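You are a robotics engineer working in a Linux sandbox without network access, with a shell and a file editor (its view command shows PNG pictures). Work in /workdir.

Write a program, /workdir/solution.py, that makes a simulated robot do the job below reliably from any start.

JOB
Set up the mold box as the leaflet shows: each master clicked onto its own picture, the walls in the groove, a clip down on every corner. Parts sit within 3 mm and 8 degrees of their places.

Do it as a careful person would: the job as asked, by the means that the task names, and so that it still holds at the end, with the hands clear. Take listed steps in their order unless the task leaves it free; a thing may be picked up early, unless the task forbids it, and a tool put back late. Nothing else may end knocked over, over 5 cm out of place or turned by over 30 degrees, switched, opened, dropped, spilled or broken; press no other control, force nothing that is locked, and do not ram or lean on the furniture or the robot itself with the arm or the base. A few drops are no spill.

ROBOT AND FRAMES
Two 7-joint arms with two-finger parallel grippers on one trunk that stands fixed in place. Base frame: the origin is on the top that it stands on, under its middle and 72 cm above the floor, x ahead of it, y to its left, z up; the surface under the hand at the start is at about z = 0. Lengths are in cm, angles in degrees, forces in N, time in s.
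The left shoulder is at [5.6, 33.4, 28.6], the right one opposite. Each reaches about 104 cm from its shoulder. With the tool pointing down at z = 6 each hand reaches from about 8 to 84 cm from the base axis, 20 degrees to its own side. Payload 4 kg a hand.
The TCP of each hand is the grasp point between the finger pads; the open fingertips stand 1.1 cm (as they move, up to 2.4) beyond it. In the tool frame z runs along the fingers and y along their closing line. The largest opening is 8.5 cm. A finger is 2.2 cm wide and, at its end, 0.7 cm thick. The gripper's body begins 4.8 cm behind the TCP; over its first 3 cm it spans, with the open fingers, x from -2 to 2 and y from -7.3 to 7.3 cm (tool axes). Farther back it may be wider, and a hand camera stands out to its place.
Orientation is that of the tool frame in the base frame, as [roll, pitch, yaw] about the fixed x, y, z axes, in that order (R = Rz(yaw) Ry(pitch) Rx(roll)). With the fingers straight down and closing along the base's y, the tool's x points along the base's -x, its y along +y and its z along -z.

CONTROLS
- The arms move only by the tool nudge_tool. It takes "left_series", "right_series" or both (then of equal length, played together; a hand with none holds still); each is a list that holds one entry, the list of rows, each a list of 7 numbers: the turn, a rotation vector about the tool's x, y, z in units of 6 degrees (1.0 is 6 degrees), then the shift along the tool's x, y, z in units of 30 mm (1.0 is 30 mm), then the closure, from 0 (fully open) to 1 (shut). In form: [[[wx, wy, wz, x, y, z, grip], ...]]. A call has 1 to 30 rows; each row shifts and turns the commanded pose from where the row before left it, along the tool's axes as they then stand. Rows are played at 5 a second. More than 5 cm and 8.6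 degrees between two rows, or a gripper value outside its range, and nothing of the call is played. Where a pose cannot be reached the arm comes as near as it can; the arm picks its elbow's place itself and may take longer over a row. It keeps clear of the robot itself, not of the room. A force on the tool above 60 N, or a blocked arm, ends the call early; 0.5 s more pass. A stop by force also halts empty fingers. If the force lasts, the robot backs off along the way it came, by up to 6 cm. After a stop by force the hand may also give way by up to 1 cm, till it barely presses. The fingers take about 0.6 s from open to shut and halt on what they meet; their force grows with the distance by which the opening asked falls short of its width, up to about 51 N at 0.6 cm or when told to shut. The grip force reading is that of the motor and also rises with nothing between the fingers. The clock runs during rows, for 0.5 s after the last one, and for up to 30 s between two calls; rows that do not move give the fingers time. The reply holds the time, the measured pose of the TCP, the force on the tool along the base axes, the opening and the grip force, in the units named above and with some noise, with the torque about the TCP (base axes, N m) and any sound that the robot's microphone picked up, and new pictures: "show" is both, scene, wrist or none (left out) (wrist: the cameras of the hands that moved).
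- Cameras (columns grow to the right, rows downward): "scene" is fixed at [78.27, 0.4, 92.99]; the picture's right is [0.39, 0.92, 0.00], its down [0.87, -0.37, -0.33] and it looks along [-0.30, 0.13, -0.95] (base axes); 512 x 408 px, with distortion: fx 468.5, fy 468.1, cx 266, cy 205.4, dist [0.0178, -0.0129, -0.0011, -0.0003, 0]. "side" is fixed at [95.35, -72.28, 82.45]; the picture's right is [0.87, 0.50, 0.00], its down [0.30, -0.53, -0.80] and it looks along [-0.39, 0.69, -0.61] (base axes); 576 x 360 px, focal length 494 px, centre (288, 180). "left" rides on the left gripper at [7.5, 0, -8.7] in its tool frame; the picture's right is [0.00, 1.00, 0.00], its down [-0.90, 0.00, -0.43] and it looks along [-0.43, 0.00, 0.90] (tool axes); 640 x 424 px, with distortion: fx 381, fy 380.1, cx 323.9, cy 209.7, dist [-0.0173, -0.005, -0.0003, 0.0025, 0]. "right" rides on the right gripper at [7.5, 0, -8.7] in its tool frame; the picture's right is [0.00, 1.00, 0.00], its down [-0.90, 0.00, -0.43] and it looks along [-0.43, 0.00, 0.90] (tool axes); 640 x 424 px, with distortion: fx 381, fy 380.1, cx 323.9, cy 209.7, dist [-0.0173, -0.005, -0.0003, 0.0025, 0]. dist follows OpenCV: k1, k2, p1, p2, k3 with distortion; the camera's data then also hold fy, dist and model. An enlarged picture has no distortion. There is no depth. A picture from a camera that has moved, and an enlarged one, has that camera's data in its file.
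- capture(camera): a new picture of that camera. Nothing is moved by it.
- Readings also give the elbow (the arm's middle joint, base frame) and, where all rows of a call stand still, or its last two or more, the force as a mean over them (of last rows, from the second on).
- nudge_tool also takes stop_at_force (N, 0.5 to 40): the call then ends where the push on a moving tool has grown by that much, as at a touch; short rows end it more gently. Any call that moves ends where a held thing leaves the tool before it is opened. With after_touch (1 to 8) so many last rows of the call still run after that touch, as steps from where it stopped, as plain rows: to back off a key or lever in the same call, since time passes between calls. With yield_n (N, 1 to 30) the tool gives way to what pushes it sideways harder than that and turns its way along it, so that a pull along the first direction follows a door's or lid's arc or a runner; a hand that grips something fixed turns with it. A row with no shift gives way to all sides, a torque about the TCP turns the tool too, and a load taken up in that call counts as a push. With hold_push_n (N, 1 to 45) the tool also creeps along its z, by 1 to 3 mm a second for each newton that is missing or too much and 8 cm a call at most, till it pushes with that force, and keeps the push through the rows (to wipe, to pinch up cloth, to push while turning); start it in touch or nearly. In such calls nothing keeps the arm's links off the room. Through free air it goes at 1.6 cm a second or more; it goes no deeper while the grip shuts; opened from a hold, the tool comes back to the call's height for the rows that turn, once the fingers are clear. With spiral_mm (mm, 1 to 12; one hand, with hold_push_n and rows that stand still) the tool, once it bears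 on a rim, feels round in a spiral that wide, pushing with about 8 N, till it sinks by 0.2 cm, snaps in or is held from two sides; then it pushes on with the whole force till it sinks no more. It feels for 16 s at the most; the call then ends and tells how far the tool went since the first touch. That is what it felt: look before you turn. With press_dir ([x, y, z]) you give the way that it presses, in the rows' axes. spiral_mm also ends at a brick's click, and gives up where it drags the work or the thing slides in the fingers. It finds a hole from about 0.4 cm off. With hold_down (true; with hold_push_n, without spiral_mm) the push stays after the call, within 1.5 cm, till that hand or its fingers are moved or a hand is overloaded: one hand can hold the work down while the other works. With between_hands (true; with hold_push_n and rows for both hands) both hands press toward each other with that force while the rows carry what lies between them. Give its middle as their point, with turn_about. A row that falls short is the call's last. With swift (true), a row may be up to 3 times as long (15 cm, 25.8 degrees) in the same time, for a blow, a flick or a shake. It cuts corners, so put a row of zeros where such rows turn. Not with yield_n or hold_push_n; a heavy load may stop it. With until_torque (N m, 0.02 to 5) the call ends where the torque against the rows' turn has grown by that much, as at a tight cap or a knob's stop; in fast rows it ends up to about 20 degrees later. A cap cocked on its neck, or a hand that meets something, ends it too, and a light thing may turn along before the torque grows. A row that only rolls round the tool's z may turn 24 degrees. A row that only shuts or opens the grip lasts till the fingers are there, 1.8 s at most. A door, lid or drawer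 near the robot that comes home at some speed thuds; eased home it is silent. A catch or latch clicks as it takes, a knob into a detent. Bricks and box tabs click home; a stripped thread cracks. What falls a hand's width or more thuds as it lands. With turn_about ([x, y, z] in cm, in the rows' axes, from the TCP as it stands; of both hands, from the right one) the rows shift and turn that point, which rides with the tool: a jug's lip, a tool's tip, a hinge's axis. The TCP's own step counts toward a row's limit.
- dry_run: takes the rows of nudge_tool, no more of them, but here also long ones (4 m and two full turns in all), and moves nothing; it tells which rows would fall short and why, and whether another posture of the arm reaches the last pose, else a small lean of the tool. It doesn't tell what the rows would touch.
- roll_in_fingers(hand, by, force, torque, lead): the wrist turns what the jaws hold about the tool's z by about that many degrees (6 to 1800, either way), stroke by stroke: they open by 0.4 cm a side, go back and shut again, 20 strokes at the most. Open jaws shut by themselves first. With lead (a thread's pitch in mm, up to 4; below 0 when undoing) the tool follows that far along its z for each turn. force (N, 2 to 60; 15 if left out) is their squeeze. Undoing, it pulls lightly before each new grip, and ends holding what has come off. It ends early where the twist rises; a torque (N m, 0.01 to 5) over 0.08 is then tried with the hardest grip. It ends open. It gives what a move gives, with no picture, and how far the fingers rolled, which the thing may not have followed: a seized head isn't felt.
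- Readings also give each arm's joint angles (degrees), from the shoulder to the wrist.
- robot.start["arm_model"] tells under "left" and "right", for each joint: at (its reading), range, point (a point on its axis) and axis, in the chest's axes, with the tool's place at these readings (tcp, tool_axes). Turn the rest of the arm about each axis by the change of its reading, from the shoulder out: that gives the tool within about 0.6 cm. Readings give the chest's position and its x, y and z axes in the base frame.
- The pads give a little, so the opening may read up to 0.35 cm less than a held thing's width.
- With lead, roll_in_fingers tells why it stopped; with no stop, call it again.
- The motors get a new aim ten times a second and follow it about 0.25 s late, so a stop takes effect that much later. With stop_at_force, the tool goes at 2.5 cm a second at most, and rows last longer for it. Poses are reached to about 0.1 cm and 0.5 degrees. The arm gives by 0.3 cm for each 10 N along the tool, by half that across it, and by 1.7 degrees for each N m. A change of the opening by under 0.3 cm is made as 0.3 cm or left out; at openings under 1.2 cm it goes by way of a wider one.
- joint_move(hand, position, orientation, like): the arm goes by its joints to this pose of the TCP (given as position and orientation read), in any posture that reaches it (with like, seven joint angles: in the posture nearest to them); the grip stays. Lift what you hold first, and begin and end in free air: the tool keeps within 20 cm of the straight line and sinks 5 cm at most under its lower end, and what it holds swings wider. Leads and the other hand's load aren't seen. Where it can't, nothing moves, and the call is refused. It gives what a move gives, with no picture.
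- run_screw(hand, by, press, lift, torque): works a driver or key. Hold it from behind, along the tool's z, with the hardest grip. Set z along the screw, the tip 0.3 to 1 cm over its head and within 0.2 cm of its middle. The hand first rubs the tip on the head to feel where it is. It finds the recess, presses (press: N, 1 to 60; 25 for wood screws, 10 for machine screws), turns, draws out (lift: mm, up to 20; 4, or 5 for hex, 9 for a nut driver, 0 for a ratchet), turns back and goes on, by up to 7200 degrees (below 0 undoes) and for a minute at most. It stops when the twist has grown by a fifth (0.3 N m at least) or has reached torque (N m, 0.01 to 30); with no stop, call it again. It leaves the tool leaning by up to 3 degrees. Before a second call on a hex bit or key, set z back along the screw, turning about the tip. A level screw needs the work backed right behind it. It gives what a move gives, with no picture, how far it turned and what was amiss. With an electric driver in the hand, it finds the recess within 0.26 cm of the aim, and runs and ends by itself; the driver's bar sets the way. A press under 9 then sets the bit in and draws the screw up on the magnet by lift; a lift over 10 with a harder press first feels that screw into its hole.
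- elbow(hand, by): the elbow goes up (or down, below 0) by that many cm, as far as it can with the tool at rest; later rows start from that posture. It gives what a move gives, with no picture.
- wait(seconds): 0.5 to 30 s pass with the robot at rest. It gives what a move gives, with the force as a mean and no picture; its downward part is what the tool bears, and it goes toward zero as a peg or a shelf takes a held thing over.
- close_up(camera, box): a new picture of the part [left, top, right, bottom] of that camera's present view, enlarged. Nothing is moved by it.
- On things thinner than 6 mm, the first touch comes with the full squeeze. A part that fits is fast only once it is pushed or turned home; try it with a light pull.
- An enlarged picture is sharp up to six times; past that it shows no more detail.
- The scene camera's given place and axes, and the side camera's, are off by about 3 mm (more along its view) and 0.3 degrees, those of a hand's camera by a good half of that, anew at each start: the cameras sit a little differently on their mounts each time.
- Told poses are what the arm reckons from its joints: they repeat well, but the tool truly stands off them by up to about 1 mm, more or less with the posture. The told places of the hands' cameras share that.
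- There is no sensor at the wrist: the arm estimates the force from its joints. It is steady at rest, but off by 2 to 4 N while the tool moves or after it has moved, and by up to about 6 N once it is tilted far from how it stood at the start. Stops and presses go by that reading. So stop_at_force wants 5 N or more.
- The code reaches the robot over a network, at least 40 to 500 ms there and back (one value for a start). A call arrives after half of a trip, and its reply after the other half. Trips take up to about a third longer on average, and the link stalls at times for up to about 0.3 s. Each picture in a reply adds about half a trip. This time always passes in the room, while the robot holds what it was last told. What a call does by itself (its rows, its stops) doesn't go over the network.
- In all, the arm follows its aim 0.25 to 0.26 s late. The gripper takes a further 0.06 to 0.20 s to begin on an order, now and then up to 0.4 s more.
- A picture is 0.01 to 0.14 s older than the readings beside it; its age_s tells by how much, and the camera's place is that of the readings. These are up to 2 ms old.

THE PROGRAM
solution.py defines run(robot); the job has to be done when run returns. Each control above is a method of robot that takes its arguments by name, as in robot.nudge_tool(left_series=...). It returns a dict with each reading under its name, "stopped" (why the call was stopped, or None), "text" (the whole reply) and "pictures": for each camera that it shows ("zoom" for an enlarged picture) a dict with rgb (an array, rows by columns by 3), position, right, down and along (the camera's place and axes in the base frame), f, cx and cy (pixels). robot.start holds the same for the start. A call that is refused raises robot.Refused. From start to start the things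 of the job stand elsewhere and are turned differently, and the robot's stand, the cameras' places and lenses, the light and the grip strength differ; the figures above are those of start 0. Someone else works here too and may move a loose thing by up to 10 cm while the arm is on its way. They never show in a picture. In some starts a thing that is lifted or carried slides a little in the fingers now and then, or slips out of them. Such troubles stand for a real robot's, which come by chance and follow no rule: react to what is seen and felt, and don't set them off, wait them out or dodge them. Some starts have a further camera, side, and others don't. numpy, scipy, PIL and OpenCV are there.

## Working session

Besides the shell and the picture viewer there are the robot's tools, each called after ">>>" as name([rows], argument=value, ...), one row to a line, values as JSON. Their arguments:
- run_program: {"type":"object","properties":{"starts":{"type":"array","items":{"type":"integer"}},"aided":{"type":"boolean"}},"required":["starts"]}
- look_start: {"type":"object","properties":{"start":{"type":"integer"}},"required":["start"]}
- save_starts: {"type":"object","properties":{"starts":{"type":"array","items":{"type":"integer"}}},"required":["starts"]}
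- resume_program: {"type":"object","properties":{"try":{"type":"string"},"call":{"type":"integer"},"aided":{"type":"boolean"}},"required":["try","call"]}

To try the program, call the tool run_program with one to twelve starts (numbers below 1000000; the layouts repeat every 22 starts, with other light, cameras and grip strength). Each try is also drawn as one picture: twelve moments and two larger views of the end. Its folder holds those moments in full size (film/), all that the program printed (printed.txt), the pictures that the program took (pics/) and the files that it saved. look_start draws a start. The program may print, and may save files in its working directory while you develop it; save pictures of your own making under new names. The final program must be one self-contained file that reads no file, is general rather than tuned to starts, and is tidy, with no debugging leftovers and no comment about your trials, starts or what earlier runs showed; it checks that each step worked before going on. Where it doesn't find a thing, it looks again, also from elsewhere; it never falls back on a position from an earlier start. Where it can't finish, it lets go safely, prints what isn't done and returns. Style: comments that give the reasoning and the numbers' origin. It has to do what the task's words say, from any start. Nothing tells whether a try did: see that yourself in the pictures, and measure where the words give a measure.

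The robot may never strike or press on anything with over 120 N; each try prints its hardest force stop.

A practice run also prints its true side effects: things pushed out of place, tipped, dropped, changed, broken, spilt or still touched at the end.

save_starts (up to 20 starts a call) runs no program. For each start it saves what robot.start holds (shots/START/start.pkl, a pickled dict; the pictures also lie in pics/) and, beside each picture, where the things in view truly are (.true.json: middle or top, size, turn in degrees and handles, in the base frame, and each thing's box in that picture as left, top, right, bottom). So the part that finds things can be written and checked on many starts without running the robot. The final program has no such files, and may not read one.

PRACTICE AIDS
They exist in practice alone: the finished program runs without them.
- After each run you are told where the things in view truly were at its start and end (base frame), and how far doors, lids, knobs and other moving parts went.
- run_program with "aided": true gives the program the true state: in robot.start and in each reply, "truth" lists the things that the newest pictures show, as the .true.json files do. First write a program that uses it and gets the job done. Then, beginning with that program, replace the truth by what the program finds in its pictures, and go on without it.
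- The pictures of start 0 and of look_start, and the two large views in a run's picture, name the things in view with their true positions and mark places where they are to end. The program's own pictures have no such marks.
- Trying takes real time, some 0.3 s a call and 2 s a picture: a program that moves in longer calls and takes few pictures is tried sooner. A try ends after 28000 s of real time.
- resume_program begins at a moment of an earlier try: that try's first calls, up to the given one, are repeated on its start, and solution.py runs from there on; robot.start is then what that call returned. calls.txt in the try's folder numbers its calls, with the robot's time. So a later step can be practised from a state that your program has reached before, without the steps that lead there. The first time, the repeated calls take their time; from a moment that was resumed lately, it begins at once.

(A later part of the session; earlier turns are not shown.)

>>> run_program(starts=[42,43,44,45,46,47,48,49,50,51], aided=true)

```text
start 42: the program ran to its end; ended at 101 s after 72 calls; force stops 0; side effects: none; picture: runs/012_start42/film.png
truly, at the start (base frame, cm): long wall middle [50.5, -19.0, 3.4], turned 90.0 degrees; long wall middle [43.5, -19.0, 3.4], turned 90.0 degrees; short wall middle [44.0, 15.5, 3.4], turned -180.0 degrees; short wall middle [44.0, 22.5, 3.4], turned -180.0 degrees; corner clip middle [48.4, 11.5, 1.8], turned 39.0 degrees; corner clip middle [41.2, 7.2, 1.8], turned -109.0 degrees; corner clip middle [57.0, 28.6, 1.8], turned -108.0 degrees; corner clip middle [66.7, 19.9, 1.3], turned -124.0 degrees; heart master middle [55.2, 11.5, 1.6], turned -59.0 degrees; star master middle [66.9, -6.4, 0.6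], turned 123.0 degrees; drop master middle [39.8, 1.0, 1.6], turned 113.0 degrees; mold base plate middle [50.0, 0.0, 2.0], turned 90.0 degrees; mold kit board middle [49.0, 0.0, 1.2], turned 90.0 degrees; mold box leaflet middle [18.5, 2.0, 13.3], turned 96.0 degrees
truly, at the end (base frame, cm): long wall middle [50.5, -19.0, 3.4], turned 90.0 degrees; long wall middle [43.5, -19.0, 3.4], turned 90.0 degrees; short wall middle [44.0, 15.5, 3.4], turned -180.0 degrees; short wall middle [44.0, 22.5, 3.4], turned -180.0 degrees; corner clip middle [48.4, 11.5, 1.8], turned 39.0 degrees; corner clip middle [41.2, 7.2, 1.8], turned -109.0 degrees; corner clip middle [57.0, 28.6, 1.8], turned -108.0 degrees; corner clip middle [66.7, 19.9, 1.3], turned -124.0 degrees; heart master middle [55.2, 11.5, 1.6], turned -59.0 degrees; star master middle [66.9, -6.4, 0.6], turned 123.0 degrees; drop master middle [39.8, 1.0, 1.6], turned 113.0 degrees
park left None [-30.5   9.1 -19.3  87.4   2.9  84.1 143.1] [11.2  36.82 70.21]
park right None [-18.4   8.   -5.2  88.    0.9  83.8 144.8] [ 11.3 -35.4  70.3]
11 ['long wall', 'long wall', 'short wall', 'short wall', 'corner clip', 'corner clip', 'corner clip', 'corner clip', 'heart master', 'star master', 'drop master']  taken
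14
left 40 [ 20.   46.4 -31.3  75.   24.6  65.5 123.3] [34.59 23.2  57.81]
left 140 [31.6 40.2 -7.5 80.3  5.3 59.6 37.1] [29.4  19.3  60.79]
left 240 [ 48.2  40.8  18.5  80.4 -13.9  60.8 -49.6] [24.8 12.8 60.3]
left short wall [44.  15.5  3.4] 205 None [0.02 0.02 0.08] [ 34.   27.4  12.8 107.2  -7.6  46.2 -17.2] [22.49 22.59 65.9 ]
left short wall [44.  22.5  3.4] 196 None [0.01 0.05 0.04] [ 24.   25.1  12.5 111.6  -8.4  44.3  -6.5] [22.6  26.21 66.62]
left corner clip [48.4 11.5  1.8] 133 None [0.03 0.   0.01] [22.5 36.3 -6.3 97.5  4.8 46.4 43.5] [29.2 24.  62.6]
left corner clip [41.2  7.2  1.8] 231 None [ 0.01  0.   -0.04] [ 47.5  32.7  16.3 105.9 -12.6  43.2 -38.5] [21.91 16.5  63.9 ]
left corner clip [57.  28.6  1.8] 125 None [-0.04 -0.02  0.02] [ 4.  39.6 -1.2 90.   1.  50.1 54.7] [32.81 31.61 60.99]
left corner clip [66.7 19.9  1.3] 31 None [0.04 0.02 0.  ] [  1.1  55.6 -25.7  61.1  22.7  67.8 136.1] [40.59 33.01 52.59]
left heart master [55.2 11.5  1.6] 212 None [-0.04  0.05 -0.07] [ 31.7  42.9  14.2  84.2 -11.6  54.7 -22.3] [30.81 18.41 59.32]
left drop master [39.8  1.   1.6] 63 None [ 0.01 -0.03  0.  ] [ 25.1  38.7 -28.1  98.6  23.   48.7  97.1] [29.89 22.51 61.6 ]
park left None [-29.5   8.8 -18.5  87.5   3.   84.  142.7] [11.23 36.6  70.2 ]
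right 40 [ 24.7  43.7 -21.1  76.2  16.2  63.  129.4] [ 32.49 -21.41  59.2 ]
right 140 [38.1 40.1  3.9 80.3 -3.4 59.8 44.1] [ 27.69 -16.7   60.81]
right 240 [ 54.9  42.6  31.1  80.5 -23.1  63.3 -42.9] [23.01 -9.9  59.29]
right long wall [ 50.5 -19.    3.4] 108 None [ 0.08 -0.05  0.01] [18.  32.2  1.1 97.7 -0.6 49.7 73.8] [ 27.5  -26.62  64.2 ]
right long wall [ 43.5 -19.    3.4] 111 None [-0.04  0.    0.05] [ 2.060e+01  2.550e+01  4.000e-01  1.103e+02 -1.000e-01  4.420e+01
  6.960e+01] [ 23.09 -27.1   66.59]
right star master [66.9 -6.4  0.6] 34 None [0.03 0.   0.03] [ 17.6  61.1 -17.6  46.   15.8  74.8 139.9] [ 41.19 -22.5   49.1 ]
park right None [-17.3   8.3  -3.7  88.1   0.3  83.9 145.4] [ 11.6  -35.28  70.19]

start 43: the program ran to its end; ended at 121 s after 72 calls; force stops 0; side effects: none; picture: runs/012_start43/film.png
truly, at the start (base frame, cm): long wall middle [50.5, -9.0, 3.4], turned 90.0 degrees; long wall middle [43.5, -9.0, 3.4], turned 90.0 degrees; short wall middle [44.0, 25.5, 3.4], turned -180.0 degrees; short wall middle [44.0, 32.5, 3.4], turned -180.0 degrees; corner clip middle [56.6, 28.9, 1.8], turned 162.0 degrees; corner clip middle [36.3, 36.5, 1.8], turned -85.0 degrees; corner clip middle [57.7, 41.8, 1.3], turned 43.0 degrees; corner clip middle [64.6, 31.8, 1.8], turned -83.0 degrees; heart master middle [36.2, -11.4, 1.6], turned -162.0 degrees; star master middle [37.7, 12.6, 1.6], turned 44.0 degrees; drop master middle [61.3, -17.6, 1.6], turned 178.0 degrees; mold box leaflet middle [18.1, 2.6, 13.3], turned 96.0 degrees; mold base plate middle [50.0, 10.0, 2.0], turned 90.0 degrees; mold kit board middle [49.0, 10.0, 1.2], turned 90.0 degrees
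truly, at the end (base frame, cm): long wall middle [50.5, -9.0, 3.4], turned 90.0 degrees; long wall middle [43.5, -9.0, 3.4], turned 90.0 degrees; short wall middle [44.0, 25.5, 3.4], turned -180.0 degrees; short wall middle [44.0, 32.5, 3.4], turned -180.0 degrees; corner clip middle [56.6, 28.9, 1.8], turned 162.0 degrees; corner clip middle [36.3, 36.5, 1.8], turned -85.0 degrees; corner clip middle [57.7, 41.8, 1.3], turned 43.0 degrees; corner clip middle [64.6, 31.8, 1.8], turned -83.0 degrees; heart master middle [36.2, -11.4, 1.6], turned -162.0 degrees; star master middle [37.7, 12.6, 1.6], turned 44.0 degrees; drop master middle [61.3, -17.6, 1.6], turned 178.0 degrees
park left None [105.8 -32.3  83.8  89.3  31.9  94.1 109.3] [13.01 53.8  64.5 ]
park right None [-29.2   8.8 -17.9  87.5   2.6  84.  143.1] [ 11.17 -36.59  70.2 ]
11 ['long wall', 'long wall', 'short wall', 'short wall', 'corner clip', 'corner clip', 'corner clip', 'corner clip', 'heart master', 'star master', 'drop master']  taken
14
left 40 [168.8 -54.4 110.3  91.2  53.3  72.9 100.1] [39.5  38.19 53.61]
left 140 [173.5 -44.1 127.3  93.2  38.6  62.5  10.8] [34.94 34.69 59.08]
left 240 [175.3 -44.3 127.1  92.9  38.7  62.8 -91.3] [35.1 33.8 59. ]
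left short wall [44.  25.5  3.4] 191 None [-0.1   0.09  0.05] [144.6 -40.5 113.5 114.5  45.6  56.4 -54. ] [28.7  47.39 61.  ]
left short wall [44.  32.5  3.4] 180 None [-0.06  0.02 -0.01] [133.3 -41.  111.7 115.7  46.7  56.9 -45.9] [25.59 51.79 60.7 ]
left corner clip [56.6 28.9  1.8] 186 None [ 0.05  0.06 -0.01] [149.9 -53.7 120.4  91.9  50.2  64.8 -43.8] [35.81 48.5  53.99]
left corner clip [36.3 36.5  1.8] 177 None [ 0.01 -0.06  0.01] [123.  -37.1 112.8 130.5  50.5  46.1 -50. ] [20.8  53.09 62.5 ]
left corner clip [57.7 41.8  1.3] 51 None [ 0.   -0.02 -0.02] [132.  -70.1  96.7  88.4  69.8  84.3  81.1] [33.3  61.41 43.51]
left corner clip [64.6 31.8  1.8] 160 None [-0.01  0.04  0.05] [151.1 -64.1 113.6  73.6  57.9  77.  -14.3] [39.59 49.89 47.5 ]
left star master [37.7 12.6  1.6] 76 None [-0.04 -0.01 -0.05] [162.7 -63.2  92.6 118.   66.6  75.6  39.6] [41.9  42.91 48.1 ]
park left None [110.3 -43.1  71.6  89.8  42.  102.6  96.6] [16.7  59.21 59.71]
right 40 [ 31.2  55.1 -31.5  56.6  26.5  74.8 126.3] [ 35.67 -15.79  52.89]
right 140 [ 38.8  48.7 -10.2  63.4   8.2  68.4  36.3] [ 30.89 -13.59  56.41]
right 240 [ 51.6  48.8  14.5  63.2 -11.7  69.1 -53.2] [26.21 -8.41 56.2 ]
right long wall [50.5 -9.   3.4] 119 None [-0.06 -0.01  0.11] [ 20.   37.6 -13.5  88.7  10.1  55.2  53.5] [ 30.22 -24.8   62.  ]
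right long wall [43.5 -9.   3.4] 123 None [ 0.    0.03 -0.02] [ 22.4  31.  -14.4 101.8   9.8  48.   48.6] [ 26.11 -25.3   64.71]
right heart master [ 36.2 -11.4   1.6] 83 None [-0.11  0.08 -0.04] [ 17.2  28.8 -24.3 116.9  18.1  38.   80.4] [ 25.29 -27.59  65.59]
right drop master [ 61.3 -17.6   1.6] 182 None [0.04 0.02 0.05] [18.6 46.5  6.2 75.3 -5.6 58.2  3. ] [ 35.21 -23.69  57.51]
park right None [-29.9   8.9 -18.8  87.3   2.8  84.4 142.7] [ 11.19 -36.6   70.21]

start 44: the program ran to its end; ended at 98 s after 73 calls; force stops 0; side effects: none; picture: runs/012_start44/film.png
truly, at the start (base frame, cm): long wall middle [50.5, -9.0, 3.4], turned 90.0 degrees; long wall middle [43.5, -9.0, 3.4], turned 90.0 degrees; short wall middle [44.0, 25.5, 3.4], turned 180.0 degrees; short wall middle [44.0, 32.5, 3.4], turned 180.0 degrees; corner clip middle [40.8, 3.2, 1.8], turned -119.0 degrees; corner clip middle [35.4, 35.5, 1.8], turned 131.0 degrees; corner clip middle [36.8, 22.5, 1.8], turned -164.0 degrees; corner clip middle [43.3, 38.3, 1.8], turned 18.0 degrees; heart master middle [35.3, 5.6, 1.6], turned 82.0 degrees; star master middle [58.8, -10.9, 1.6], turned 63.0 degrees; drop master middle [33.7, -6.6, 1.6], turned -120.0 degrees; mold base plate middle [50.0, 10.0, 2.0], turned 90.0 degrees; mold kit board middle [49.0, 10.0, 1.2], turned 90.0 degrees; mold box leaflet middle [17.4, 5.3, 13.3], turned 94.0 degrees
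truly, at the end (base frame, cm): long wall middle [50.5, -9.0, 3.4], turned 90.0 degrees; long wall middle [43.5, -9.0, 3.4], turned 90.0 degrees; short wall middle [44.0, 25.5, 3.4], turned 180.0 degrees; short wall middle [44.0, 32.5, 3.4], turned 180.0 degrees; corner clip middle [40.8, 3.2, 1.8], turned -119.0 degrees; corner clip middle [35.4, 35.5, 1.8], turned 131.0 degrees; corner clip middle [36.8, 22.5, 1.8], turned -164.0 degrees; corner clip middle [43.3, 38.3, 1.8], turned 18.0 degrees; heart master middle [35.3, 5.6, 1.6], turned 82.0 degrees; star master middle [58.8, -10.9, 1.6], turned 63.0 degrees; drop master middle [33.7, -6.6, 1.6], turned -120.0 degrees
park left None [-13.3   8.    1.1  88.   -0.2  84.1 146.1] [11.62 34.91 70.2 ]
park right None [-29.8   9.  -18.7  87.5   2.7  83.9 143. ] [ 11.21 -36.7   70.17]
11 ['long wall', 'long wall', 'short wall', 'short wall', 'corner clip', 'corner clip', 'corner clip', 'corner clip', 'heart master', 'star master', 'drop master']  taken
14
left 40 [ 20.1  36.2 -10.8  88.9   8.   55.5 134.8] [29.4  24.99 62.6 ]
left 140 [ 35.7  34.3  14.3  92.3 -10.   54.8  50.4] [25.72 19.51 63.2 ]
left 240 [ 53.8  38.8  41.2  92.8 -28.7  59.4 -35.6] [22.3  11.9  61.12]
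left short wall [44.  25.5  3.4] 192 None [-0.11  0.06  0.09] [ 36.6  26.4  34.8 113.9 -20.5  45.7  10.1] [21.7  22.19 66.1 ]
left short wall [44.  32.5  3.4] 182 None [-0.05  0.04 -0.04] [ 25.7  25.8  34.2 115.  -20.4  45.1  20.6] [23.11 25.5  66.3 ]
left corner clip [40.8  3.2  1.8] 113 None [-0.05  0.04  0.01] [ 42.2  34.2   2.7 101.2  -2.4  44.6  70.7] [23.92 17.52 63.39]
left corner clip [35.4 35.5  1.8] 207 None [ 0.05 -0.04 -0.1 ] [ 28.1  23.   41.9 131.8 -27.   33.8   3.4] [21.2  25.71 67.09]
left corner clip [36.8 22.5  1.8] 95 None [ 0.02 -0.01  0.01] [ 24.1  22.1   6.8 125.7  -4.3  32.6  90.6] [20.81 27.   67.5 ]
left corner clip [43.3 38.3  1.8] 159 None [-0.11  0.04 -0.03] [ 14.3  28.6  30.8 117.7 -22.5  39.4  44.3] [26.01 28.58 65.42]
left heart master [35.3  5.6  1.6] 70 None [ 0.    0.04 -0.06] [ 38.5  29.2  -5.6 112.1   3.9  38.8 107.3] [22.4  20.7  65.29]
park left None [ -5.8   7.8   9.4  88.   -1.   84.1 147. ] [11.69 34.1  70.29]
right 40 [ 30.6  54.6 -32.1  57.5  26.7  74.3 126.3] [ 35.7  -16.2   53.19]
right 140 [ 38.8  49.2 -10.5  62.7   8.5  68.7  36. ] [ 31.09 -13.5   56.2 ]
right 240 [ 51.3  49.   13.9  62.5 -11.3  69.8 -53.6] [26.41 -8.51 56.11]
right long wall [50.5 -9.   3.4] 119 None [ 0.15 -0.01  0.03] [ 19.6  37.8 -14.   88.6  10.6  55.   53.4] [ 30.3  -24.9   61.89]
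right long wall [43.5 -9.   3.4] 123 None [-0.03  0.09 -0.07] [ 22.3  31.2 -14.8 101.6  10.1  48.2  47.9] [ 26.3  -25.32  64.6 ]
right star master [ 58.8 -10.9   1.6] 164 None [0.03 0.05 0.04] [23.1 46.4  0.8 75.4 -0.5 58.  16.8] [ 34.19 -21.51  57.6 ]
right drop master [33.7 -6.6  1.6] 68 None [-0.06 -0.02  0.01] [ 20.7  31.2 -31.5 114.9  24.7  40.2  89.2] [ 26.39 -26.01  64.7 ]
park right None [-32.2   9.1 -21.3  87.6   3.2  84.  142.2] [ 11.11 -36.89  70.21]

start 45: the program ran to its end; ended at 111 s after 72 calls; force stops 0; side effects: none; picture: runs/012_start45/film.png
truly, at the start (base frame, cm): long wall middle [50.5, -9.0, 3.4], turned 90.0 degrees; long wall middle [43.5, -9.0, 3.4], turned 90.0 degrees; short wall middle [44.0, 25.5, 3.4], turned -180.0 degrees; short wall middle [44.0, 32.5, 3.4], turned -180.0 degrees; corner clip middle [37.1, 16.1, 1.8], turned -34.0 degrees; corner clip middle [56.3, 37.4, 1.8], turned 81.0 degrees; corner clip middle [56.6, 22.8, 1.8], turned 50.0 degrees; corner clip middle [38.7, 20.8, 1.8], turned 15.0 degrees; heart master middle [66.0, 4.5, 1.1], turned -79.0 degrees; star master middle [62.2, -5.3, 1.6], turned -55.0 degrees; drop master middle [67.0, -18.9, 0.6], turned -85.0 degrees; mold base plate middle [50.0, 10.0, 2.0], turned 90.0 degrees; mold kit board middle [49.0, 10.0, 1.2], turned 90.0 degrees; mold box leaflet middle [19.4, 4.2, 13.3], turned 86.0 degrees
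truly, at the end (base frame, cm): long wall middle [50.5, -9.0, 3.4], turned 90.0 degrees; long wall middle [43.5, -9.0, 3.4], turned 90.0 degrees; short wall middle [44.0, 25.5, 3.4], turned -180.0 degrees; short wall middle [44.0, 32.5, 3.4], turned -180.0 degrees; corner clip middle [37.1, 16.1, 1.8], turned -34.0 degrees; corner clip middle [56.3, 37.4, 1.8], turned 81.0 degrees; corner clip middle [56.6, 22.8, 1.8], turned 50.0 degrees; corner clip middle [38.7, 20.8, 1.8], turned 15.0 degrees; heart master middle [66.0, 4.5, 1.1], turned -79.0 degrees; star master middle [62.2, -5.3, 1.6], turned -55.0 degrees; drop master middle [67.0, -18.9, 0.6], turned -85.0 degrees
park left None [-67.4  22.9 -77.5  86.6  22.3  88.2 121.8] [11.08 48.02 67.6 ]
park right None [-23.4   8.6 -11.1  87.4   1.7  84.3 144. ] [ 11.48 -36.    70.2 ]
11 ['long wall', 'long wall', 'short wall', 'short wall', 'corner clip', 'corner clip', 'corner clip', 'corner clip', 'heart master', 'star master', 'drop master']  taken
14
left 40 [ -4.9  50.4 -59.7  87.4  45.5  69.2 104.8] [37.89 36.62 55.79]
left 140 [  5.   39.2 -35.7  91.5  26.   57.6  19.5] [32.21 31.38 61.38]
left 240 [ 22.6  35.   -9.2  91.    6.5  54.8 -66.2] [28.4  24.29 63.1 ]
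left short wall [44.  25.5  3.4] 192 None [-0.06 -0.04 -0.05] [ -3.4  25.7 -19.3 112.6  11.9  43.4 -23. ] [24.01 34.62 66.58]
left short wall [44.  32.5  3.4] 181 None [-0.05  0.    0.01] [-13.3  25.3 -18.7 113.1  11.4  43.9 -11.7] [23.2 37.7 66.7]
left corner clip [37.1 16.1  1.8] 215 None [0.09 0.09 0.  ] [ 15.3  26.  -16.5 120.2  11.9  35.4 -46.7] [23.81 28.71 66.49]
left corner clip [56.3 37.4  1.8] 56 None [ 0.   -0.05 -0.05] [-31.4  48.7 -47.   90.2  40.3  59.2  92.1] [32.29 49.9  56.71]
left corner clip [56.6 22.8  1.8] 210 None [ 0.    0.08 -0.03] [  3.4  41.1 -12.8  88.5  10.6  51.5 -38.2] [33.6  31.89 60.4 ]
left corner clip [38.7 20.8  1.8] 291 None [-0.02  0.09 -0.01] [  24.    24.4    5.1  121.3   -3.8   35.1 -105.4] [22.1  26.39 66.91]
left heart master [66.   4.5  1.1] 165 None [-0.06  0.06 -0.06] [ 16.8  62.  -25.5  46.3  22.8  75.4   4.9] [41.6  22.89 48.59]
park left None [-66.8  20.5 -73.8  86.7  19.7  87.2 124.8] [10.62 46.39 68.2 ]
right 40 [ 33.2  53.6 -26.   57.6  22.3  73.  128.7] [ 34.48 -15.09  53.79]
right 140 [41.  48.6 -5.  63.   3.6 68.6 38.9] [ 30.11 -12.7   56.5 ]
right 240 [ 53.7  49.3  19.1  63.2 -15.4  69.7 -50.7] [25.41 -7.5  55.91]
right long wall [50.5 -9.   3.4] 119 None [-0.03  0.    0.16] [23.6 36.7 -7.4 89.2  5.5 54.3 57.5] [ 29.2  -23.5   62.29]
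right long wall [43.5 -9.   3.4] 123 None [ 0.02  0.02 -0.02] [ 27.   30.6  -8.  101.6   5.7  48.1  52.2] [ 25.22 -23.78  64.92]
right star master [62.2 -5.3  1.6] 141 None [0.02 0.02 0.06] [25.4 53.6 -1.7 60.   1.4 66.4 39.1] [ 36.82 -19.01  53.6 ]
right drop master [ 67.  -18.9   0.6] 225 None [0.06 0.02 0.02] [ 21.6  54.3  20.1  60.6 -17.4  67.9 -34.6] [ 38.09 -20.9   52.99]
park right None [-25.    8.4 -12.2  88.3   1.3  83.5 144.5] [ 11.2  -36.    70.19]

start 46: the program ran to its end; ended at 103 s after 73 calls; force stops 0; side effects: none; picture: runs/012_start46/film.png
truly, at the start (base frame, cm): long wall middle [50.5, -19.0, 3.4], turned 90.0 degrees; long wall middle [43.5, -19.0, 3.4], turned 90.0 degrees; short wall middle [44.0, 15.5, 3.4], turned -180.0 degrees; short wall middle [44.0, 22.5, 3.4], turned -180.0 degrees; corner clip middle [41.1, 2.2, 1.8], turned -118.0 degrees; corner clip middle [68.0, 22.0, 0.8], turned 46.0 degrees; corner clip middle [35.0, -7.9, 1.8], turned 85.0 degrees; corner clip middle [63.2, 26.7, 1.8], turned 83.0 degrees; heart master middle [63.9, -26.4, 1.6], turned 72.0 degrees; star master middle [37.9, -12.5, 1.6], turned -101.0 degrees; drop master middle [67.2, 1.6, 0.6], turned -154.0 degrees; mold box leaflet middle [19.5, 5.5, 13.3], turned 93.0 degrees; mold base plate middle [50.0, 0.0, 2.0], turned 90.0 degrees; mold kit board middle [49.0, 0.0, 1.2], turned 90.0 degrees
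truly, at the end (base frame, cm): long wall middle [50.5, -19.0, 3.4], turned 90.0 degrees; long wall middle [43.5, -19.0, 3.4], turned 90.0 degrees; short wall middle [44.0, 15.5, 3.4], turned -180.0 degrees; short wall middle [44.0, 22.5, 3.4], turned -180.0 degrees; corner clip middle [41.1, 2.2, 1.8], turned -118.0 degrees; corner clip middle [68.0, 22.0, 0.8], turned 46.0 degrees; corner clip middle [35.0, -7.9, 1.8], turned 85.0 degrees; corner clip middle [63.2, 26.7, 1.8], turned 83.0 degrees; heart master middle [63.9, -26.4, 1.6], turned 72.0 degrees; star master middle [37.9, -12.5, 1.6], turned -101.0 degrees; drop master middle [67.2, 1.6, 0.6], turned -154.0 degrees
park left None [ -9.1   7.8   6.2  88.3  -0.9  83.9 147.2] [11.61 34.4  70.3 ]
park right None [-69.2  28.1 -86.3  86.6  27.8  91.  115.6] [ 11.82 -51.4   66.  ]
11 ['long wall', 'long wall', 'short wall', 'short wall', 'corner clip', 'corner clip', 'corner clip', 'corner clip', 'heart master', 'star master', 'drop master']  taken
14
left 40 [ 29.9  42.8 -10.9  75.8   8.2  62.2 135.3] [31.01 19.31 59.49]
left 140 [ 44.   40.4  13.9  80.4 -10.2  60.6  48.8] [26.11 14.4  60.49]
left 240 [ 59.3  44.2  39.4  81.1 -29.4  64.7 -37.9] [21.7   7.89 58.4 ]
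left short wall [44.  15.5  3.4] 205 None [ 0.05 -0.06  0.05] [ 49.6  30.3  35.6 107.8 -22.7  49.2  -2.4] [20.4 17.  64.7]
left short wall [44.  22.5  3.4] 196 None [-0.03  0.05  0.06] [ 40.8  27.4  35.4 112.6 -21.7  46.5   6.8] [21.31 20.62 65.79]
left corner clip [41.1  2.2  1.8] 132 None [-0.01 -0.03 -0.09] [47.4 35.4  9.5 99.3 -7.6 46.1 55.4] [23.01 15.28 62.8 ]
left corner clip [68.  22.   0.8] 289 None [-0.02 -0.05  0.04] [ 30.4  60.8  51.6  60.5 -44.5  76.5 -84.6] [38.3  15.   48.71]
left corner clip [63.2 26.7  1.8] 264 None [0.08 0.09 0.03] [ 29.6  53.9  48.3  75.3 -40.5  68.5 -55.5] [36.21 16.7  53.02]
left drop master [67.2  1.6  0.6] 50 None [-0.01 -0.03  0.04] [ 27.2  64.4   0.4  36.2  -0.3  79.5 130.8] [39.99 16.1  46.8 ]
park left None [ -1.8   7.9  14.7  88.4  -2.   84.2 148.1] [11.91 33.8  70.2 ]
right 40 [  7.7  57.3 -62.9  75.6  50.5  76.3 107. ] [ 40.9  -29.2   51.81]
right 140 [ 14.3  47.5 -41.9  78.7  32.5  66.3  17. ] [ 35.99 -26.1   57.29]
right 240 [ 27.6  41.8 -17.8  79.3  13.3  60.8 -70.9] [ 31.   -20.59  60.09]
right long wall [ 50.5 -19.    3.4] 108 None [ 0.09 -0.03  0.12] [-12.5  42.2 -49.   96.4  36.8  58.4  41. ] [ 33.1  -39.82  60.1 ]
right long wall [ 43.5 -19.    3.4] 111 None [ 0.11  0.05 -0.01] [-14.1  35.8 -50.5 108.9  34.7  51.9  36. ] [ 29.31 -39.6   62.99]
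right corner clip [35.  -7.9  1.8] 232 None [-0.07  0.   -0.06] [ 25.6  29.3 -20.7 114.9  16.1  38.5 -67.5] [ 24.71 -24.68  65.41]
right heart master [ 63.9 -26.4   1.6] 43 None [-0.04 -0.02 -0.05] [-18.3  60.5 -56.5  71.3  49.5  72.8 106.5] [ 40.31 -45.21  49.81]
right star master [ 37.9 -12.5   1.6] 287 None [0.06 0.04 0.01] [  27.2   27.4   -7.1  115.7    5.3   37.3 -111.7] [ 23.42 -24.6   65.99]
park right None [-68.4  30.3 -88.9  86.4  30.3  92.4 113.2] [ 12.48 -52.71  65.18]

start 47: the program ran to its end; ended at 104 s after 74 calls; force stops 0; side effects: none; picture: runs/012_start47/film.png
truly, at the start (base frame, cm): long wall middle [50.5, -19.0, 3.4], turned 90.0 degrees; long wall middle [43.5, -19.0, 3.4], turned 90.0 degrees; short wall middle [44.0, 15.5, 3.4], turned -180.0 degrees; short wall middle [44.0, 22.5, 3.4], turned -180.0 degrees; corner clip middle [34.7, 4.4, 1.8], turned 95.0 degrees; corner clip middle [64.5, -3.2, 1.8], turned -63.0 degrees; corner clip middle [66.7, 21.9, 0.8], turned 173.0 degrees; corner clip middle [34.5, 9.4, 1.8], turned -77.0 degrees; heart master middle [54.7, -22.9, 1.6], turned -162.0 degrees; star master middle [57.5, -16.2, 1.6], turned 22.0 degrees; drop master middle [64.2, 2.6, 1.6], turned -104.0 degrees; mold base plate middle [50.0, 0.0, 2.0], turned 90.0 degrees; mold kit board middle [49.0, 0.0, 1.2], turned 90.0 degrees; mold box leaflet middle [18.0, 2.3, 13.3], turned 87.0 degrees
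truly, at the end (base frame, cm): long wall middle [50.5, -19.0, 3.4], turned 90.0 degrees; long wall middle [43.5, -19.0, 3.4], turned 90.0 degrees; short wall middle [44.0, 15.5, 3.4], turned -180.0 degrees; short wall middle [44.0, 22.5, 3.4], turned -180.0 degrees; corner clip middle [34.7, 4.4, 1.8], turned 95.0 degrees; corner clip middle [64.5, -3.2, 1.8], turned -63.0 degrees; corner clip middle [66.7, 21.9, 0.8], turned 173.0 degrees; corner clip middle [34.5, 9.4, 1.8], turned -77.0 degrees; heart master middle [54.7, -22.9, 1.6], turned -162.0 degrees; star master middle [57.5, -16.2, 1.6], turned 22.0 degrees; drop master middle [64.2, 2.6, 1.6], turned -104.0 degrees
park left None [-27.9   8.7 -16.5  87.7   2.6  83.9 143.2] [11.2  36.4  70.19]
park right None [-60.6  16.1 -60.9  86.5  13.8  85.7 131.2] [ 10.68 -43.1   69.2 ]
11 ['long wall', 'long wall', 'short wall', 'short wall', 'corner clip', 'corner clip', 'corner clip', 'corner clip', 'heart master', 'star master', 'drop master']  taken
14
left 40 [ 20.5  45.8 -29.7  75.1  22.7  65.2 124.8] [34.3 23.1 58.1]
left 140 [33.8 40.1 -3.7 80.4  2.7 59.4 39.4] [28.79 18.41 60.8 ]
left 240 [ 49.7  41.1  21.   80.5 -15.5  61.  -49. ] [24.42 12.2  60.19]
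left short wall [44.  15.5  3.4] 205 None [0.05 0.04 0.11] [ 35.   27.4  14.7 107.5  -9.4  46.  -15.1] [22.31 22.3  65.9 ]
left short wall [44.  22.5  3.4] 196 None [-0.04 -0.03 -0.02] [ 27.3  25.5  16.4 111.5 -10.1  44.8  -5.3] [22.49 25.11 66.49]
left corner clip [34.7  4.4  1.8] 60 None [-0.15  0.   -0.13] [ 25.5  32.7 -27.2 110.7  21.3  41.8  99.8] [26.6  23.89 64.11]
left corner clip [66.7 21.9  0.8] 270 None [-0.03 -0.03  0.06] [ 25.8  55.1  35.1  64.1 -30.2  69.3 -71.1] [37.52 18.5  52.39]
left corner clip [34.5  9.4  1.8] 244 None [ 0.07  0.04 -0.06] [ 55.9  27.1  22.4 118.3 -16.7  37.8 -46. ] [17.4 17.3 65.9]
left drop master [64.2  2.6  1.6] 293 None [-0.01  0.01  0.04] [ 40.7  60.5  36.5  51.5 -32.2  75.6 -97.6] [34.31  9.49 48.9 ]
park left None [-19.    8.3  -5.9  87.7   0.9  84.1 144.9] [11.5  35.5  70.19]
right 40 [ 11.4  52.6 -51.9  75.2  41.6  71.6 112.2] [ 38.59 -27.2   54.5 ]
right 140 [ 20.1  44.1 -29.3  79.   22.4  62.8  24.5] [ 33.49 -23.6   58.99]
right 240 [ 35.2  40.2  -4.1  80.2   2.9  59.3 -63.1] [ 28.51 -17.81  60.81]
right long wall [ 50.5 -19.    3.4] 108 None [ 0.04  0.02 -0.02] [ -4.8  37.7 -34.9  96.3  25.5  54.4  50.4] [ 31.31 -35.8   62.1 ]
right long wall [ 43.5 -19.    3.4] 111 None [ 0.   -0.05  0.01] [ -5.1  30.6 -36.1 109.5  24.2  47.6  46.2] [ 26.9  -35.49  65.  ]
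right corner clip [64.5 -3.2  1.8] 108 None [-0.01 -0.05 -0.04] [ 15.9  61.8 -31.9  49.3  28.7  74.9  59.5] [ 41.7  -23.51  48.71]
right heart master [ 54.7 -22.9   1.6] 291 None [ 0.02 -0.02 -0.02] [  18.9   38.6   11.9   92.8   -9.8   49.9 -102.2] [ 31.11 -25.    61.39]
right star master [ 57.5 -16.2   1.6] 86 None [-0.05  0.1   0.02] [ -3.9  50.5 -41.2  81.4  34.9  61.5  69. ] [ 38.1  -35.91  55.72]
park right None [-63.9  18.8 -68.6  86.1  17.7  87.1 127.3] [ 10.91 -45.11  68.6 ]

start 48: the program ran to its end; ended at 110 s after 72 calls; force stops 0; side effects: none; picture: runs/012_start48/film.png
truly, at the start (base frame, cm): long wall middle [50.5, -9.0, 3.4], turned 90.0 degrees; long wall middle [43.5, -9.0, 3.4], turned 90.0 degrees; short wall middle [44.0, 25.5, 3.4], turned 180.0 degrees; short wall middle [44.0, 32.5, 3.4], turned 180.0 degrees; corner clip middle [55.1, 22.4, 1.8], turned -85.0 degrees; corner clip middle [36.6, 20.0, 1.8], turned 16.0 degrees; corner clip middle [66.8, 6.9, 1.3], turned -36.0 degrees; corner clip middle [64.2, 17.2, 1.8], turned 151.0 degrees; heart master middle [34.3, -10.6, 1.6], turned -59.0 degrees; star master middle [41.2, 5.3, 1.6], turned 104.0 degrees; drop master middle [39.9, -9.0, 1.6], turned 88.0 degrees; mold box leaflet middle [16.4, 2.7, 13.3], turned 89.0 degrees; mold base plate middle [50.0, 10.0, 2.0], turned 90.0 degrees; mold kit board middle [49.0, 10.0, 1.2], turned 90.0 degrees
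truly, at the end (base frame, cm): long wall middle [50.5, -9.0, 3.4], turned 90.0 degrees; long wall middle [43.5, -9.0, 3.4], turned 90.0 degrees; short wall middle [44.0, 25.5, 3.4], turned 180.0 degrees; short wall middle [44.0, 32.5, 3.4], turned 180.0 degrees; corner clip middle [55.1, 22.4, 1.8], turned -85.0 degrees; corner clip middle [36.6, 20.0, 1.8], turned 16.0 degrees; corner clip middle [66.8, 6.9, 1.3], turned -36.0 degrees; corner clip middle [64.2, 17.2, 1.8], turned 151.0 degrees; heart master middle [34.3, -10.6, 1.6], turned -59.0 degrees; star master middle [41.2, 5.3, 1.6], turned 104.0 degrees; drop master middle [39.9, -9.0, 1.6], turned 88.0 degrees
park left None [-33.6   9.1 -22.9  87.6   3.3  83.8 142.4] [11.02 36.99 70.2 ]
park right None [ -6.3   7.7   9.1  88.5  -1.   83.8 146.9] [ 11.6 -34.2  70.3]
11 ['long wall', 'long wall', 'short wall', 'short wall', 'corner clip', 'corner clip', 'corner clip', 'corner clip', 'heart master', 'star master', 'drop master']  taken
14
left 40 [  8.   40.  -31.6  88.3  23.4  58.6 122.1] [32.6  29.88 61.02]
left 140 [22.3 34.4 -6.6 91.7  4.4 54.4 37.5] [28.1  24.49 63.41]
left 240 [ 41.1  34.8  20.2  92.3 -14.1  55.3 -48. ] [24.61 17.48 63.01]
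left short wall [44.  25.5  3.4] 192 None [-0.06 -0.03  0.02] [ 20.5  24.2  12.4 113.3  -7.1  43.   -3.9] [22.51 27.49 66.9 ]
left short wall [44.  32.5  3.4] 182 None [-0.09  0.04  0.02] [  9.7  23.3  12.5 114.9  -7.7  42.2   7.5] [22.6  30.71 67.21]
left corner clip [55.1 22.4  1.8] 103 None [-0.12 -0.08  0.08] [  5.7  39.2 -10.3  91.7   8.6  49.7  70.5] [32.41 30.89 61.2 ]
left corner clip [36.6 20.   1.8] 188 None [0.07 0.01 0.07] [ 27.1  22.7   5.8 124.4  -4.2  33.2  -2.5] [20.69 26.11 67.4 ]
left corner clip [66.8  6.9  1.3] 238 None [-0.03 -0.03  0.2 ] [ 30.1  59.2  19.3  48.8 -17.   73.9 -49.4] [37.66 15.3  49.9 ]
left corner clip [64.2 17.2  1.8] 28 None [-0.04 -0.05  0.02] [  3.5  53.3 -24.9  66.   21.5  65.3 138.5] [39.5  31.49 53.99]
left star master [41.2  5.3  1.6] 207 None [0.02 0.   0.  ] [ 47.6  33.8  14.1 103.  -11.   44.9 -16.5] [22.3  16.01 63.49]
park left None [-20.    8.5  -7.4  87.4   1.5  84.5 144.3] [11.59 35.6  70.19]
right 40 [ 38.5  51.3 -11.9  58.    9.8  71.4 135.8] [ 32.01 -13.01  55.  ]
right 140 [ 49.3  48.6  12.4  63.2 -10.1  69.3  47.2] [27.1  -9.29 56.3 ]
right 240 [ 60.2  51.4  34.2  63.3 -27.5  72.7 -43.7] [23.02 -4.59 54.6 ]
right long wall [50.5 -9.   3.4] 119 None [0.06 0.08 0.08] [33.8 36.5  8.9 89.6 -6.5 54.2 67.2] [ 27.22 -19.5   62.4 ]
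right long wall [43.5 -9.   3.4] 123 None [-0.05 -0.07 -0.09] [ 38.6  30.1   8.4 102.3  -5.1  47.9  62.1] [ 22.9  -20.21  64.99]
right heart master [ 34.3 -10.6   1.6] 214 None [ 0.02 -0.04 -0.02] [ 60.2  27.2  29.7 120.1 -21.5  38.2 -10.6] [ 16.2  -16.41  65.9 ]
right drop master [39.9 -9.   1.6] 255 None [ 0.04 -0.04  0.03] [ 62.7  34.4  40.3 110.6 -30.8  46.  -44.1] [ 17.69 -11.89  63.1 ]
park right None [ -5.3   7.6  11.1  88.7  -1.9  83.9 147.8] [ 11.6  -34.11  70.31]

start 49: the program ran to its end; ended at 92 s after 72 calls; force stops 0; side effects: none; picture: runs/012_start49/film.png
truly, at the start (base frame, cm): long wall middle [50.5, -9.0, 3.4], turned 90.0 degrees; long wall middle [43.5, -9.0, 3.4], turned 90.0 degrees; short wall middle [44.0, 25.5, 3.4], turned -180.0 degrees; short wall middle [44.0, 32.5, 3.4], turned -180.0 degrees; corner clip middle [46.2, 22.1, 1.8], turned -172.0 degrees; corner clip middle [53.6, 32.2, 1.8], turned -120.0 degrees; corner clip middle [53.4, 21.7, 1.8], turned -125.0 degrees; corner clip middle [66.9, 34.3, 1.3], turned -74.0 degrees; heart master middle [65.7, -17.3, 1.2], turned -176.0 degrees; star master middle [66.7, 20.7, 0.6], turned 138.0 degrees; drop master middle [41.4, 2.8, 1.6], turned 24.0 degrees; mold base plate middle [50.0, 10.0, 2.0], turned 90.0 degrees; mold kit board middle [49.0, 10.0, 1.2], turned 90.0 degrees; mold box leaflet middle [21.0, -0.1, 13.3], turned 89.0 degrees
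truly, at the end (base frame, cm): long wall middle [50.5, -9.0, 3.4], turned 90.0 degrees; long wall middle [43.5, -9.0, 3.4], turned 90.0 degrees; short wall middle [44.0, 25.5, 3.4], turned -180.0 degrees; short wall middle [44.0, 32.5, 3.4], turned -180.0 degrees; corner clip middle [46.2, 22.1, 1.8], turned -172.0 degrees; corner clip middle [53.6, 32.2, 1.8], turned -120.0 degrees; corner clip middle [53.4, 21.7, 1.8], turned -125.0 degrees; corner clip middle [66.9, 34.3, 1.3], turned -74.0 degrees; heart master middle [65.7, -17.3, 1.2], turned -176.0 degrees; star master middle [66.7, 20.7, 0.6], turned 138.0 degrees; drop master middle [41.4, 2.8, 1.6], turned 24.0 degrees
park left None [-46.7  11.  -39.8  87.2   6.9  84.2 138.7] [10.71 39.   70.02]
park right None [ -6.4   7.9   8.9  88.1  -1.   84.3 147.1] [ 11.82 -34.2   70.3 ]
11 ['long wall', 'long wall', 'short wall', 'short wall', 'corner clip', 'corner clip', 'corner clip', 'corner clip', 'heart master', 'star master', 'drop master']  taken
14
left 40 [  2.7  42.9 -41.4  87.7  30.9  61.5 116.4] [34.29 32.31 59.71]
left 140 [ 16.4  35.2 -16.   91.6  11.   54.9  32. ] [29.29 26.7  63.1 ]
left 240 [ 35.   34.5  10.2  91.9  -7.2  54.4 -54.1] [25.9 19.7 63.2]
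left short wall [44.  25.5  3.4] 192 None [-0.16 -0.05  0.05] [ 12.9  23.9   2.4 113.2  -1.4  42.7  -9.7] [22.8  29.71 66.99]
left short wall [44.  32.5  3.4] 181 None [-0.04  0.01  0.  ] [  2.8  23.6   3.  113.9  -1.7  42.8   1.1] [22.9 32.7 67.1]
left corner clip [46.2 22.1  1.8] 95 None [ 0.   -0.04 -0.01] [ -1.3  33.1 -23.1 108.1  17.9  42.9  69.1] [28.7 34.1 64. ]
left corner clip [53.6 32.2  1.8] 207 None [-0.01  0.    0.  ] [  7.2  36.2   9.5  97.5  -7.3  47.1 -19.9] [30.81 30.4  62.51]
left corner clip [53.4 21.7  1.8] 148 None [-0.02  0.02  0.01] [ 7.2 37.8 -9.2 94.6  7.2 48.3 26.3] [31.6  30.28 61.91]
left corner clip [66.9 34.3  1.3] 106 None [ 0.02 -0.01 -0.03] [ -8.4  52.4 -15.4  65.   13.6  64.3  66.5] [38.8  38.4  54.42]
left star master [66.7 20.7  0.6] 223 None [ 0.05 -0.06  0.04] [ 15.3  52.5   8.8  62.6  -7.7  65.3 -37.9] [38.41 24.71 54.1 ]
left drop master [41.4  2.8  1.6] 38 None [-0.02 -0.05 -0.02] [ 12.9  43.6 -44.3  98.7  36.8  53.1 110. ] [34.08 27.3  59.39]
park left None [-43.3  10.9 -36.1  86.8   6.7  84.8 138.7] [11.1  38.7  70.01]
right 40 [ 38.7  51.9 -11.4  57.    9.4  71.9 135.7] [ 32.11 -12.79  54.69]
right 140 [48.7 48.2 10.9 63.7 -8.5 68.7 46.9] [27.19 -9.7  56.49]
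right 240 [ 60.5  51.2  34.4  63.9 -27.6  72.  -43.8] [22.82 -4.61 54.72]
right long wall [50.5 -9.   3.4] 119 None [ 0.05 -0.04  0.11] [33.6 36.5  8.9 89.5 -6.7 54.5 67.5] [ 27.2  -19.61  62.4 ]
right long wall [43.5 -9.   3.4] 123 None [-0.01 -0.06 -0.05] [ 38.   30.1   8.2 102.2  -5.6  48.1  63.1] [ 23.   -20.4   64.92]
right heart master [ 65.7 -17.3   1.2] 157 None [0.04 0.03 0.02] [ 24.6  52.9  21.8  63.9 -18.6  66.   35.6] [ 36.91 -19.49  53.81]
park right None [ -6.3   8.1   9.2  87.9  -1.4  84.3 147.6] [ 12.   -34.21  70.19]

start 50: the program ran to its end; ended at 110 s after 72 calls; force stops 0; side effects: none; picture: runs/012_start50/film.png
truly, at the start (base frame, cm): long wall middle [29.3, -13.8, 3.4], turned 45.0 degrees; long wall middle [24.4, -8.8, 3.4], turned 45.0 degrees; short wall middle [49.1, 15.2, 3.4], turned 135.0 degrees; short wall middle [54.1, 20.2, 3.4], turned 135.0 degrees; corner clip middle [55.6, 14.1, 1.8], turned -56.0 degrees; corner clip middle [53.8, 5.7, 1.8], turned -172.0 degrees; corner clip middle [27.9, 5.2, 1.8], turned -7.0 degrees; corner clip middle [67.7, 16.9, 1.8], turned -117.0 degrees; heart master middle [50.2, -14.8, 1.0], turned -1.0 degrees; star master middle [39.9, 19.1, 1.6], turned -85.0 degrees; drop master middle [18.2, -8.4, 1.6], turned -123.0 degrees; mold box leaflet middle [19.7, 22.0, 13.3], turned 42.0 degrees; mold base plate middle [42.4, 0.0, 2.0], turned 45.0 degrees; mold kit board middle [41.7, 0.7, 1.2], turned 45.0 degrees
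truly, at the end (base frame, cm): long wall middle [29.3, -13.8, 3.4], turned 45.0 degrees; long wall middle [24.4, -8.8, 3.4], turned 45.0 degrees; short wall middle [49.1, 15.2, 3.4], turned 135.0 degrees; short wall middle [54.1, 20.2, 3.4], turned 135.0 degrees; corner clip middle [55.6, 14.1, 1.8], turned -56.0 degrees; corner clip middle [53.8, 5.7, 1.8], turned -172.0 degrees; corner clip middle [27.9, 5.2, 1.8], turned -7.0 degrees; corner clip middle [67.7, 16.9, 1.8], turned -117.0 degrees; heart master middle [50.2, -14.8, 1.0], turned -1.0 degrees; star master middle [39.9, 19.1, 1.6], turned -85.0 degrees; drop master middle [18.2, -8.4, 1.6], turned -123.0 degrees; mold box leaflet middle [19.7, 22.0, 13.3], turned 42.0 degrees
park left None [-30.5   9.2 -19.3  87.3   3.   84.3 142.9] [11.31 36.8  70.2 ]
park right None [-46.5  11.  -39.7  87.1   7.1  84.4 138.3] [ 10.77 -38.99  69.98]
12 ['long wall', 'long wall', 'short wall', 'short wall', 'corner clip', 'corner clip', 'corner clip', 'corner clip', 'heart master', 'star master', 'drop master', 'mold box leaflet']  taken
14
left 40 [ 20.9  39.9 -34.1  89.3  25.3  58.4 120.3] [31.18 24.01 61.1 ]
left 140 [35.4 34.  -9.2 92.8  6.4 53.8 35.6] [25.4  19.89 63.51]
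left 240 [ 54.6  34.1  17.7  93.4 -11.8  54.3 -50. ] [20.2  14.01 63.31]
left short wall [49.1 15.2  3.4] 158 None [-0.02  0.04 -0.07] [22.3 32.5  0.4 97.5 -0.7 50.2 23.8] [27.08 24.91 64.09]
left short wall [54.1 20.2  3.4] 150 None [-0.01 -0.01  0.  ] [16.  35.8  2.2 90.8 -2.  53.6 32.2] [29.8 26.7 62.7]
left corner clip [55.6 14.1  1.8] 286 None [-0.07  0.    0.03] [ 40.6  45.2  34.7  86.1 -28.5  58.1 -82.6] [29.32 13.9  57.99]
left corner clip [53.8  5.7  1.8] 266 None [-0.09 -0.08  0.09] [ 44.8  45.7  27.2  81.5 -22.6  58.3 -68.4] [27.87 12.11 57.8 ]
left corner clip [27.9  5.2  1.8] 216 None [ 0.07  0.03 -0.06] [ 58.5  24.9   9.1 120.7  -6.3  35.2 -28.6] [15.8  18.09 66.69]
left corner clip [67.7 16.9  1.8] 29 None [ 0.03 -0.08  0.08] [  4.8  57.8 -25.1  55.7  22.5  70.5 139.1] [41.39 30.71 51.29]
left star master [39.9 19.1  1.6] 221 None [-0.01  0.05 -0.1 ] [ 35.2  26.4  17.8 119.  -13.5  36.8 -26.4] [21.69 22.6  66.2 ]
park left None [-21.5   8.3  -8.5  87.8   1.2  84.1 144.7] [11.4  35.7  70.19]
right 40 [ 15.3  43.5 -44.9  88.5  33.   62.1 114.2] [ 33.8  -26.1   59.41]
right 140 [ 28.9  35.  -19.2  92.9  13.3  54.4  29.3] [ 27.21 -21.9   63.2 ]
right 240 [ 47.7  33.5   7.1  93.4  -4.8  53.1 -56.6] [ 22.11 -16.2   63.59]
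right long wall [ 29.3 -13.8   3.4] 175 None [ 0.   -0.01  0.06] [ 31.3  16.1  -9.9 126.9   5.   37.5   0.4] [ 16.2  -27.39  69.  ]
right long wall [24.4 -8.8  3.4] 188 None [ 0.03  0.03 -0.04] [ 43.4  16.5 -11.6 126.8   6.1  37.1 -14.7] [ 14.98 -25.3   69.  ]
right heart master [ 50.2 -14.8   1. ] 284 None [-0.02 -0.07 -0.06] [ 36.2  37.4  21.9  97.4 -17.6  48.8 -88.3] [ 27.09 -18.19  61.91]
right drop master [18.2 -8.4  1.6] 211 None [ 0.09  0.   -0.02] [ 55.7  18.1  -9.1 134.1   5.8  28.1 -37.3] [ 13.71 -22.61  68.61]
park right None [-30.5   8.8 -19.1  87.8   2.5  83.7 142.9] [ 11.09 -36.71  70.21]

start 51: the program ran to its end; ended at 105 s after 72 calls; force stops 0; side effects: none; picture: runs/012_start51/film.png
truly, at the start (base frame, cm): long wall middle [50.5, -9.0, 3.4], turned 90.0 degrees; long wall middle [43.5, -9.0, 3.4], turned 90.0 degrees; short wall middle [44.0, 25.5, 3.4], turned -180.0 degrees; short wall middle [44.0, 32.5, 3.4], turned -180.0 degrees; corner clip middle [66.3, 28.9, 1.3], turned 72.0 degrees; corner clip middle [41.2, 29.1, 1.8], turned 93.0 degrees; corner clip middle [36.8, 27.4, 1.8], turned -125.0 degrees; corner clip middle [36.0, 16.9, 1.8], turned -172.0 degrees; heart master middle [37.5, -6.3, 1.6], turned 115.0 degrees; star master middle [64.9, -3.1, 1.6], turned -163.0 degrees; drop master middle [63.7, 5.0, 1.6], turned -144.0 degrees; mold base plate middle [50.0, 10.0, 2.0], turned 90.0 degrees; mold kit board middle [49.0, 10.0, 1.2], turned 90.0 degrees; mold box leaflet middle [17.0, 4.8, 13.3], turned 88.0 degrees
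truly, at the end (base frame, cm): long wall middle [50.5, -9.0, 3.4], turned 90.0 degrees; long wall middle [43.5, -9.0, 3.4], turned 90.0 degrees; short wall middle [44.0, 25.5, 3.4], turned -180.0 degrees; short wall middle [44.0, 32.5, 3.4], turned -180.0 degrees; corner clip middle [66.3, 28.9, 1.3], turned 72.0 degrees; corner clip middle [41.2, 29.1, 1.8], turned 93.0 degrees; corner clip middle [36.8, 27.4, 1.8], turned -125.0 degrees; corner clip middle [36.0, 16.9, 1.8], turned -172.0 degrees; heart master middle [37.5, -6.3, 1.6], turned 115.0 degrees; star master middle [64.9, -3.1, 1.6], turned -163.0 degrees; drop master middle [63.7, 5.0, 1.6], turned -144.0 degrees
park left None [-68.1  26.9 -83.9  86.4  26.7  90.6 116.7] [11.79 50.51 66.4 ]
park right None [-18.8   8.1  -5.3  87.9   0.6  83.9 145.1] [ 11.39 -35.42  70.21]
11 ['long wall', 'long wall', 'short wall', 'short wall', 'corner clip', 'corner clip', 'corner clip', 'corner clip', 'heart master', 'star master', 'drop master']  taken
14
left 40 [ -6.3  52.4 -63.8  87.5  48.7  71.2 102.6] [38.71 37.51 54.71]
left 140 [  2.5  40.4 -40.1  91.6  29.4  58.7  16.6] [32.98 32.52 60.91]
left 240 [ 20.   35.4 -13.5  91.1   9.4  54.7 -68.9] [28.98 25.19 63.  ]
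left short wall [44.  25.5  3.4] 192 None [-0.03 -0.04 -0.02] [ -6.5  26.6 -23.8 112.   14.8  44.4 -25.6] [24.4  35.71 66.29]
left short wall [44.  32.5  3.4] 181 None [ 0.08  0.09 -0.03] [-17.   25.9 -23.3 113.2  14.   43.7 -14.3] [23.2  38.91 66.61]
left corner clip [66.3 28.9  1.3] 154 None [-0.03  0.    0.  ] [ -8.4  53.6 -26.8  66.   23.5  65.5  11.7] [39.21 38.5  53.81]
left corner clip [41.2 29.1  1.8] 237 None [0.   0.01 0.02] [ -1.3  25.4  -9.9 120.1   7.6  35.4 -64.6] [23.9  33.9  66.69]
left corner clip [36.8 27.4  1.8] 243 None [0.07 0.01 0.14] [  2.8  21.6  -9.5 127.1   7.   32.3 -69.8] [21.39 32.78 67.8 ]
left corner clip [36.  16.9  1.8] 184 None [-0.03  0.02 -0.11] [  6.2  26.8 -28.8 122.5  22.   35.6 -26. ] [24.7  31.61 66.33]
left drop master [63.7  5.   1.6] 189 None [ 0.02 -0.05  0.07] [ 16.7  57.8 -23.5  55.1  21.   70.2 -20.2] [40.11 23.39 51.21]
park left None [-68.6  26.3 -83.8  86.8  26.2  89.9 117.4] [11.61 50.31 66.61]
right 40 [ 34.4  53.3 -22.9  57.3  18.9  73.1 130.8] [ 34.   -14.52  54.  ]
right 140 [43.7 48.   0.2 64.1  0.  67.5 41.2] [ 29.   -11.79  56.71]
right 240 [ 55.5  49.8  23.3  62.8 -18.9  71.  -48.8] [24.8  -6.71 55.49]
right long wall [50.5 -9.   3.4] 119 None [-0.01 -0.08  0.13] [25.9 36.6 -3.5 89.1  2.5 54.5 60.1] [ 28.8  -22.49  62.39]
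right long wall [43.5 -9.   3.4] 123 None [-0.04  0.    0.  ] [ 29.6  30.4  -4.2 101.6   2.8  48.3  54.8] [ 24.69 -23.    64.9 ]
right heart master [37.5 -6.3  1.6] 195 None [0.04 0.01 0.03] [ 49.   30.3  12.5 109.8  -9.5  41.3  -4.9] [ 20.4 -17.2  64.8]
right star master [64.9 -3.1  1.6] 169 None [ 0.01  0.02 -0.05] [30.1 59.1  9.5 48.2 -8.6 73.3 16.3] [ 37.61 -15.31  50.11]
park right None [-18.7   7.9  -5.6  88.    1.   83.8 145.1] [ 11.3  -35.41  70.3 ]
```

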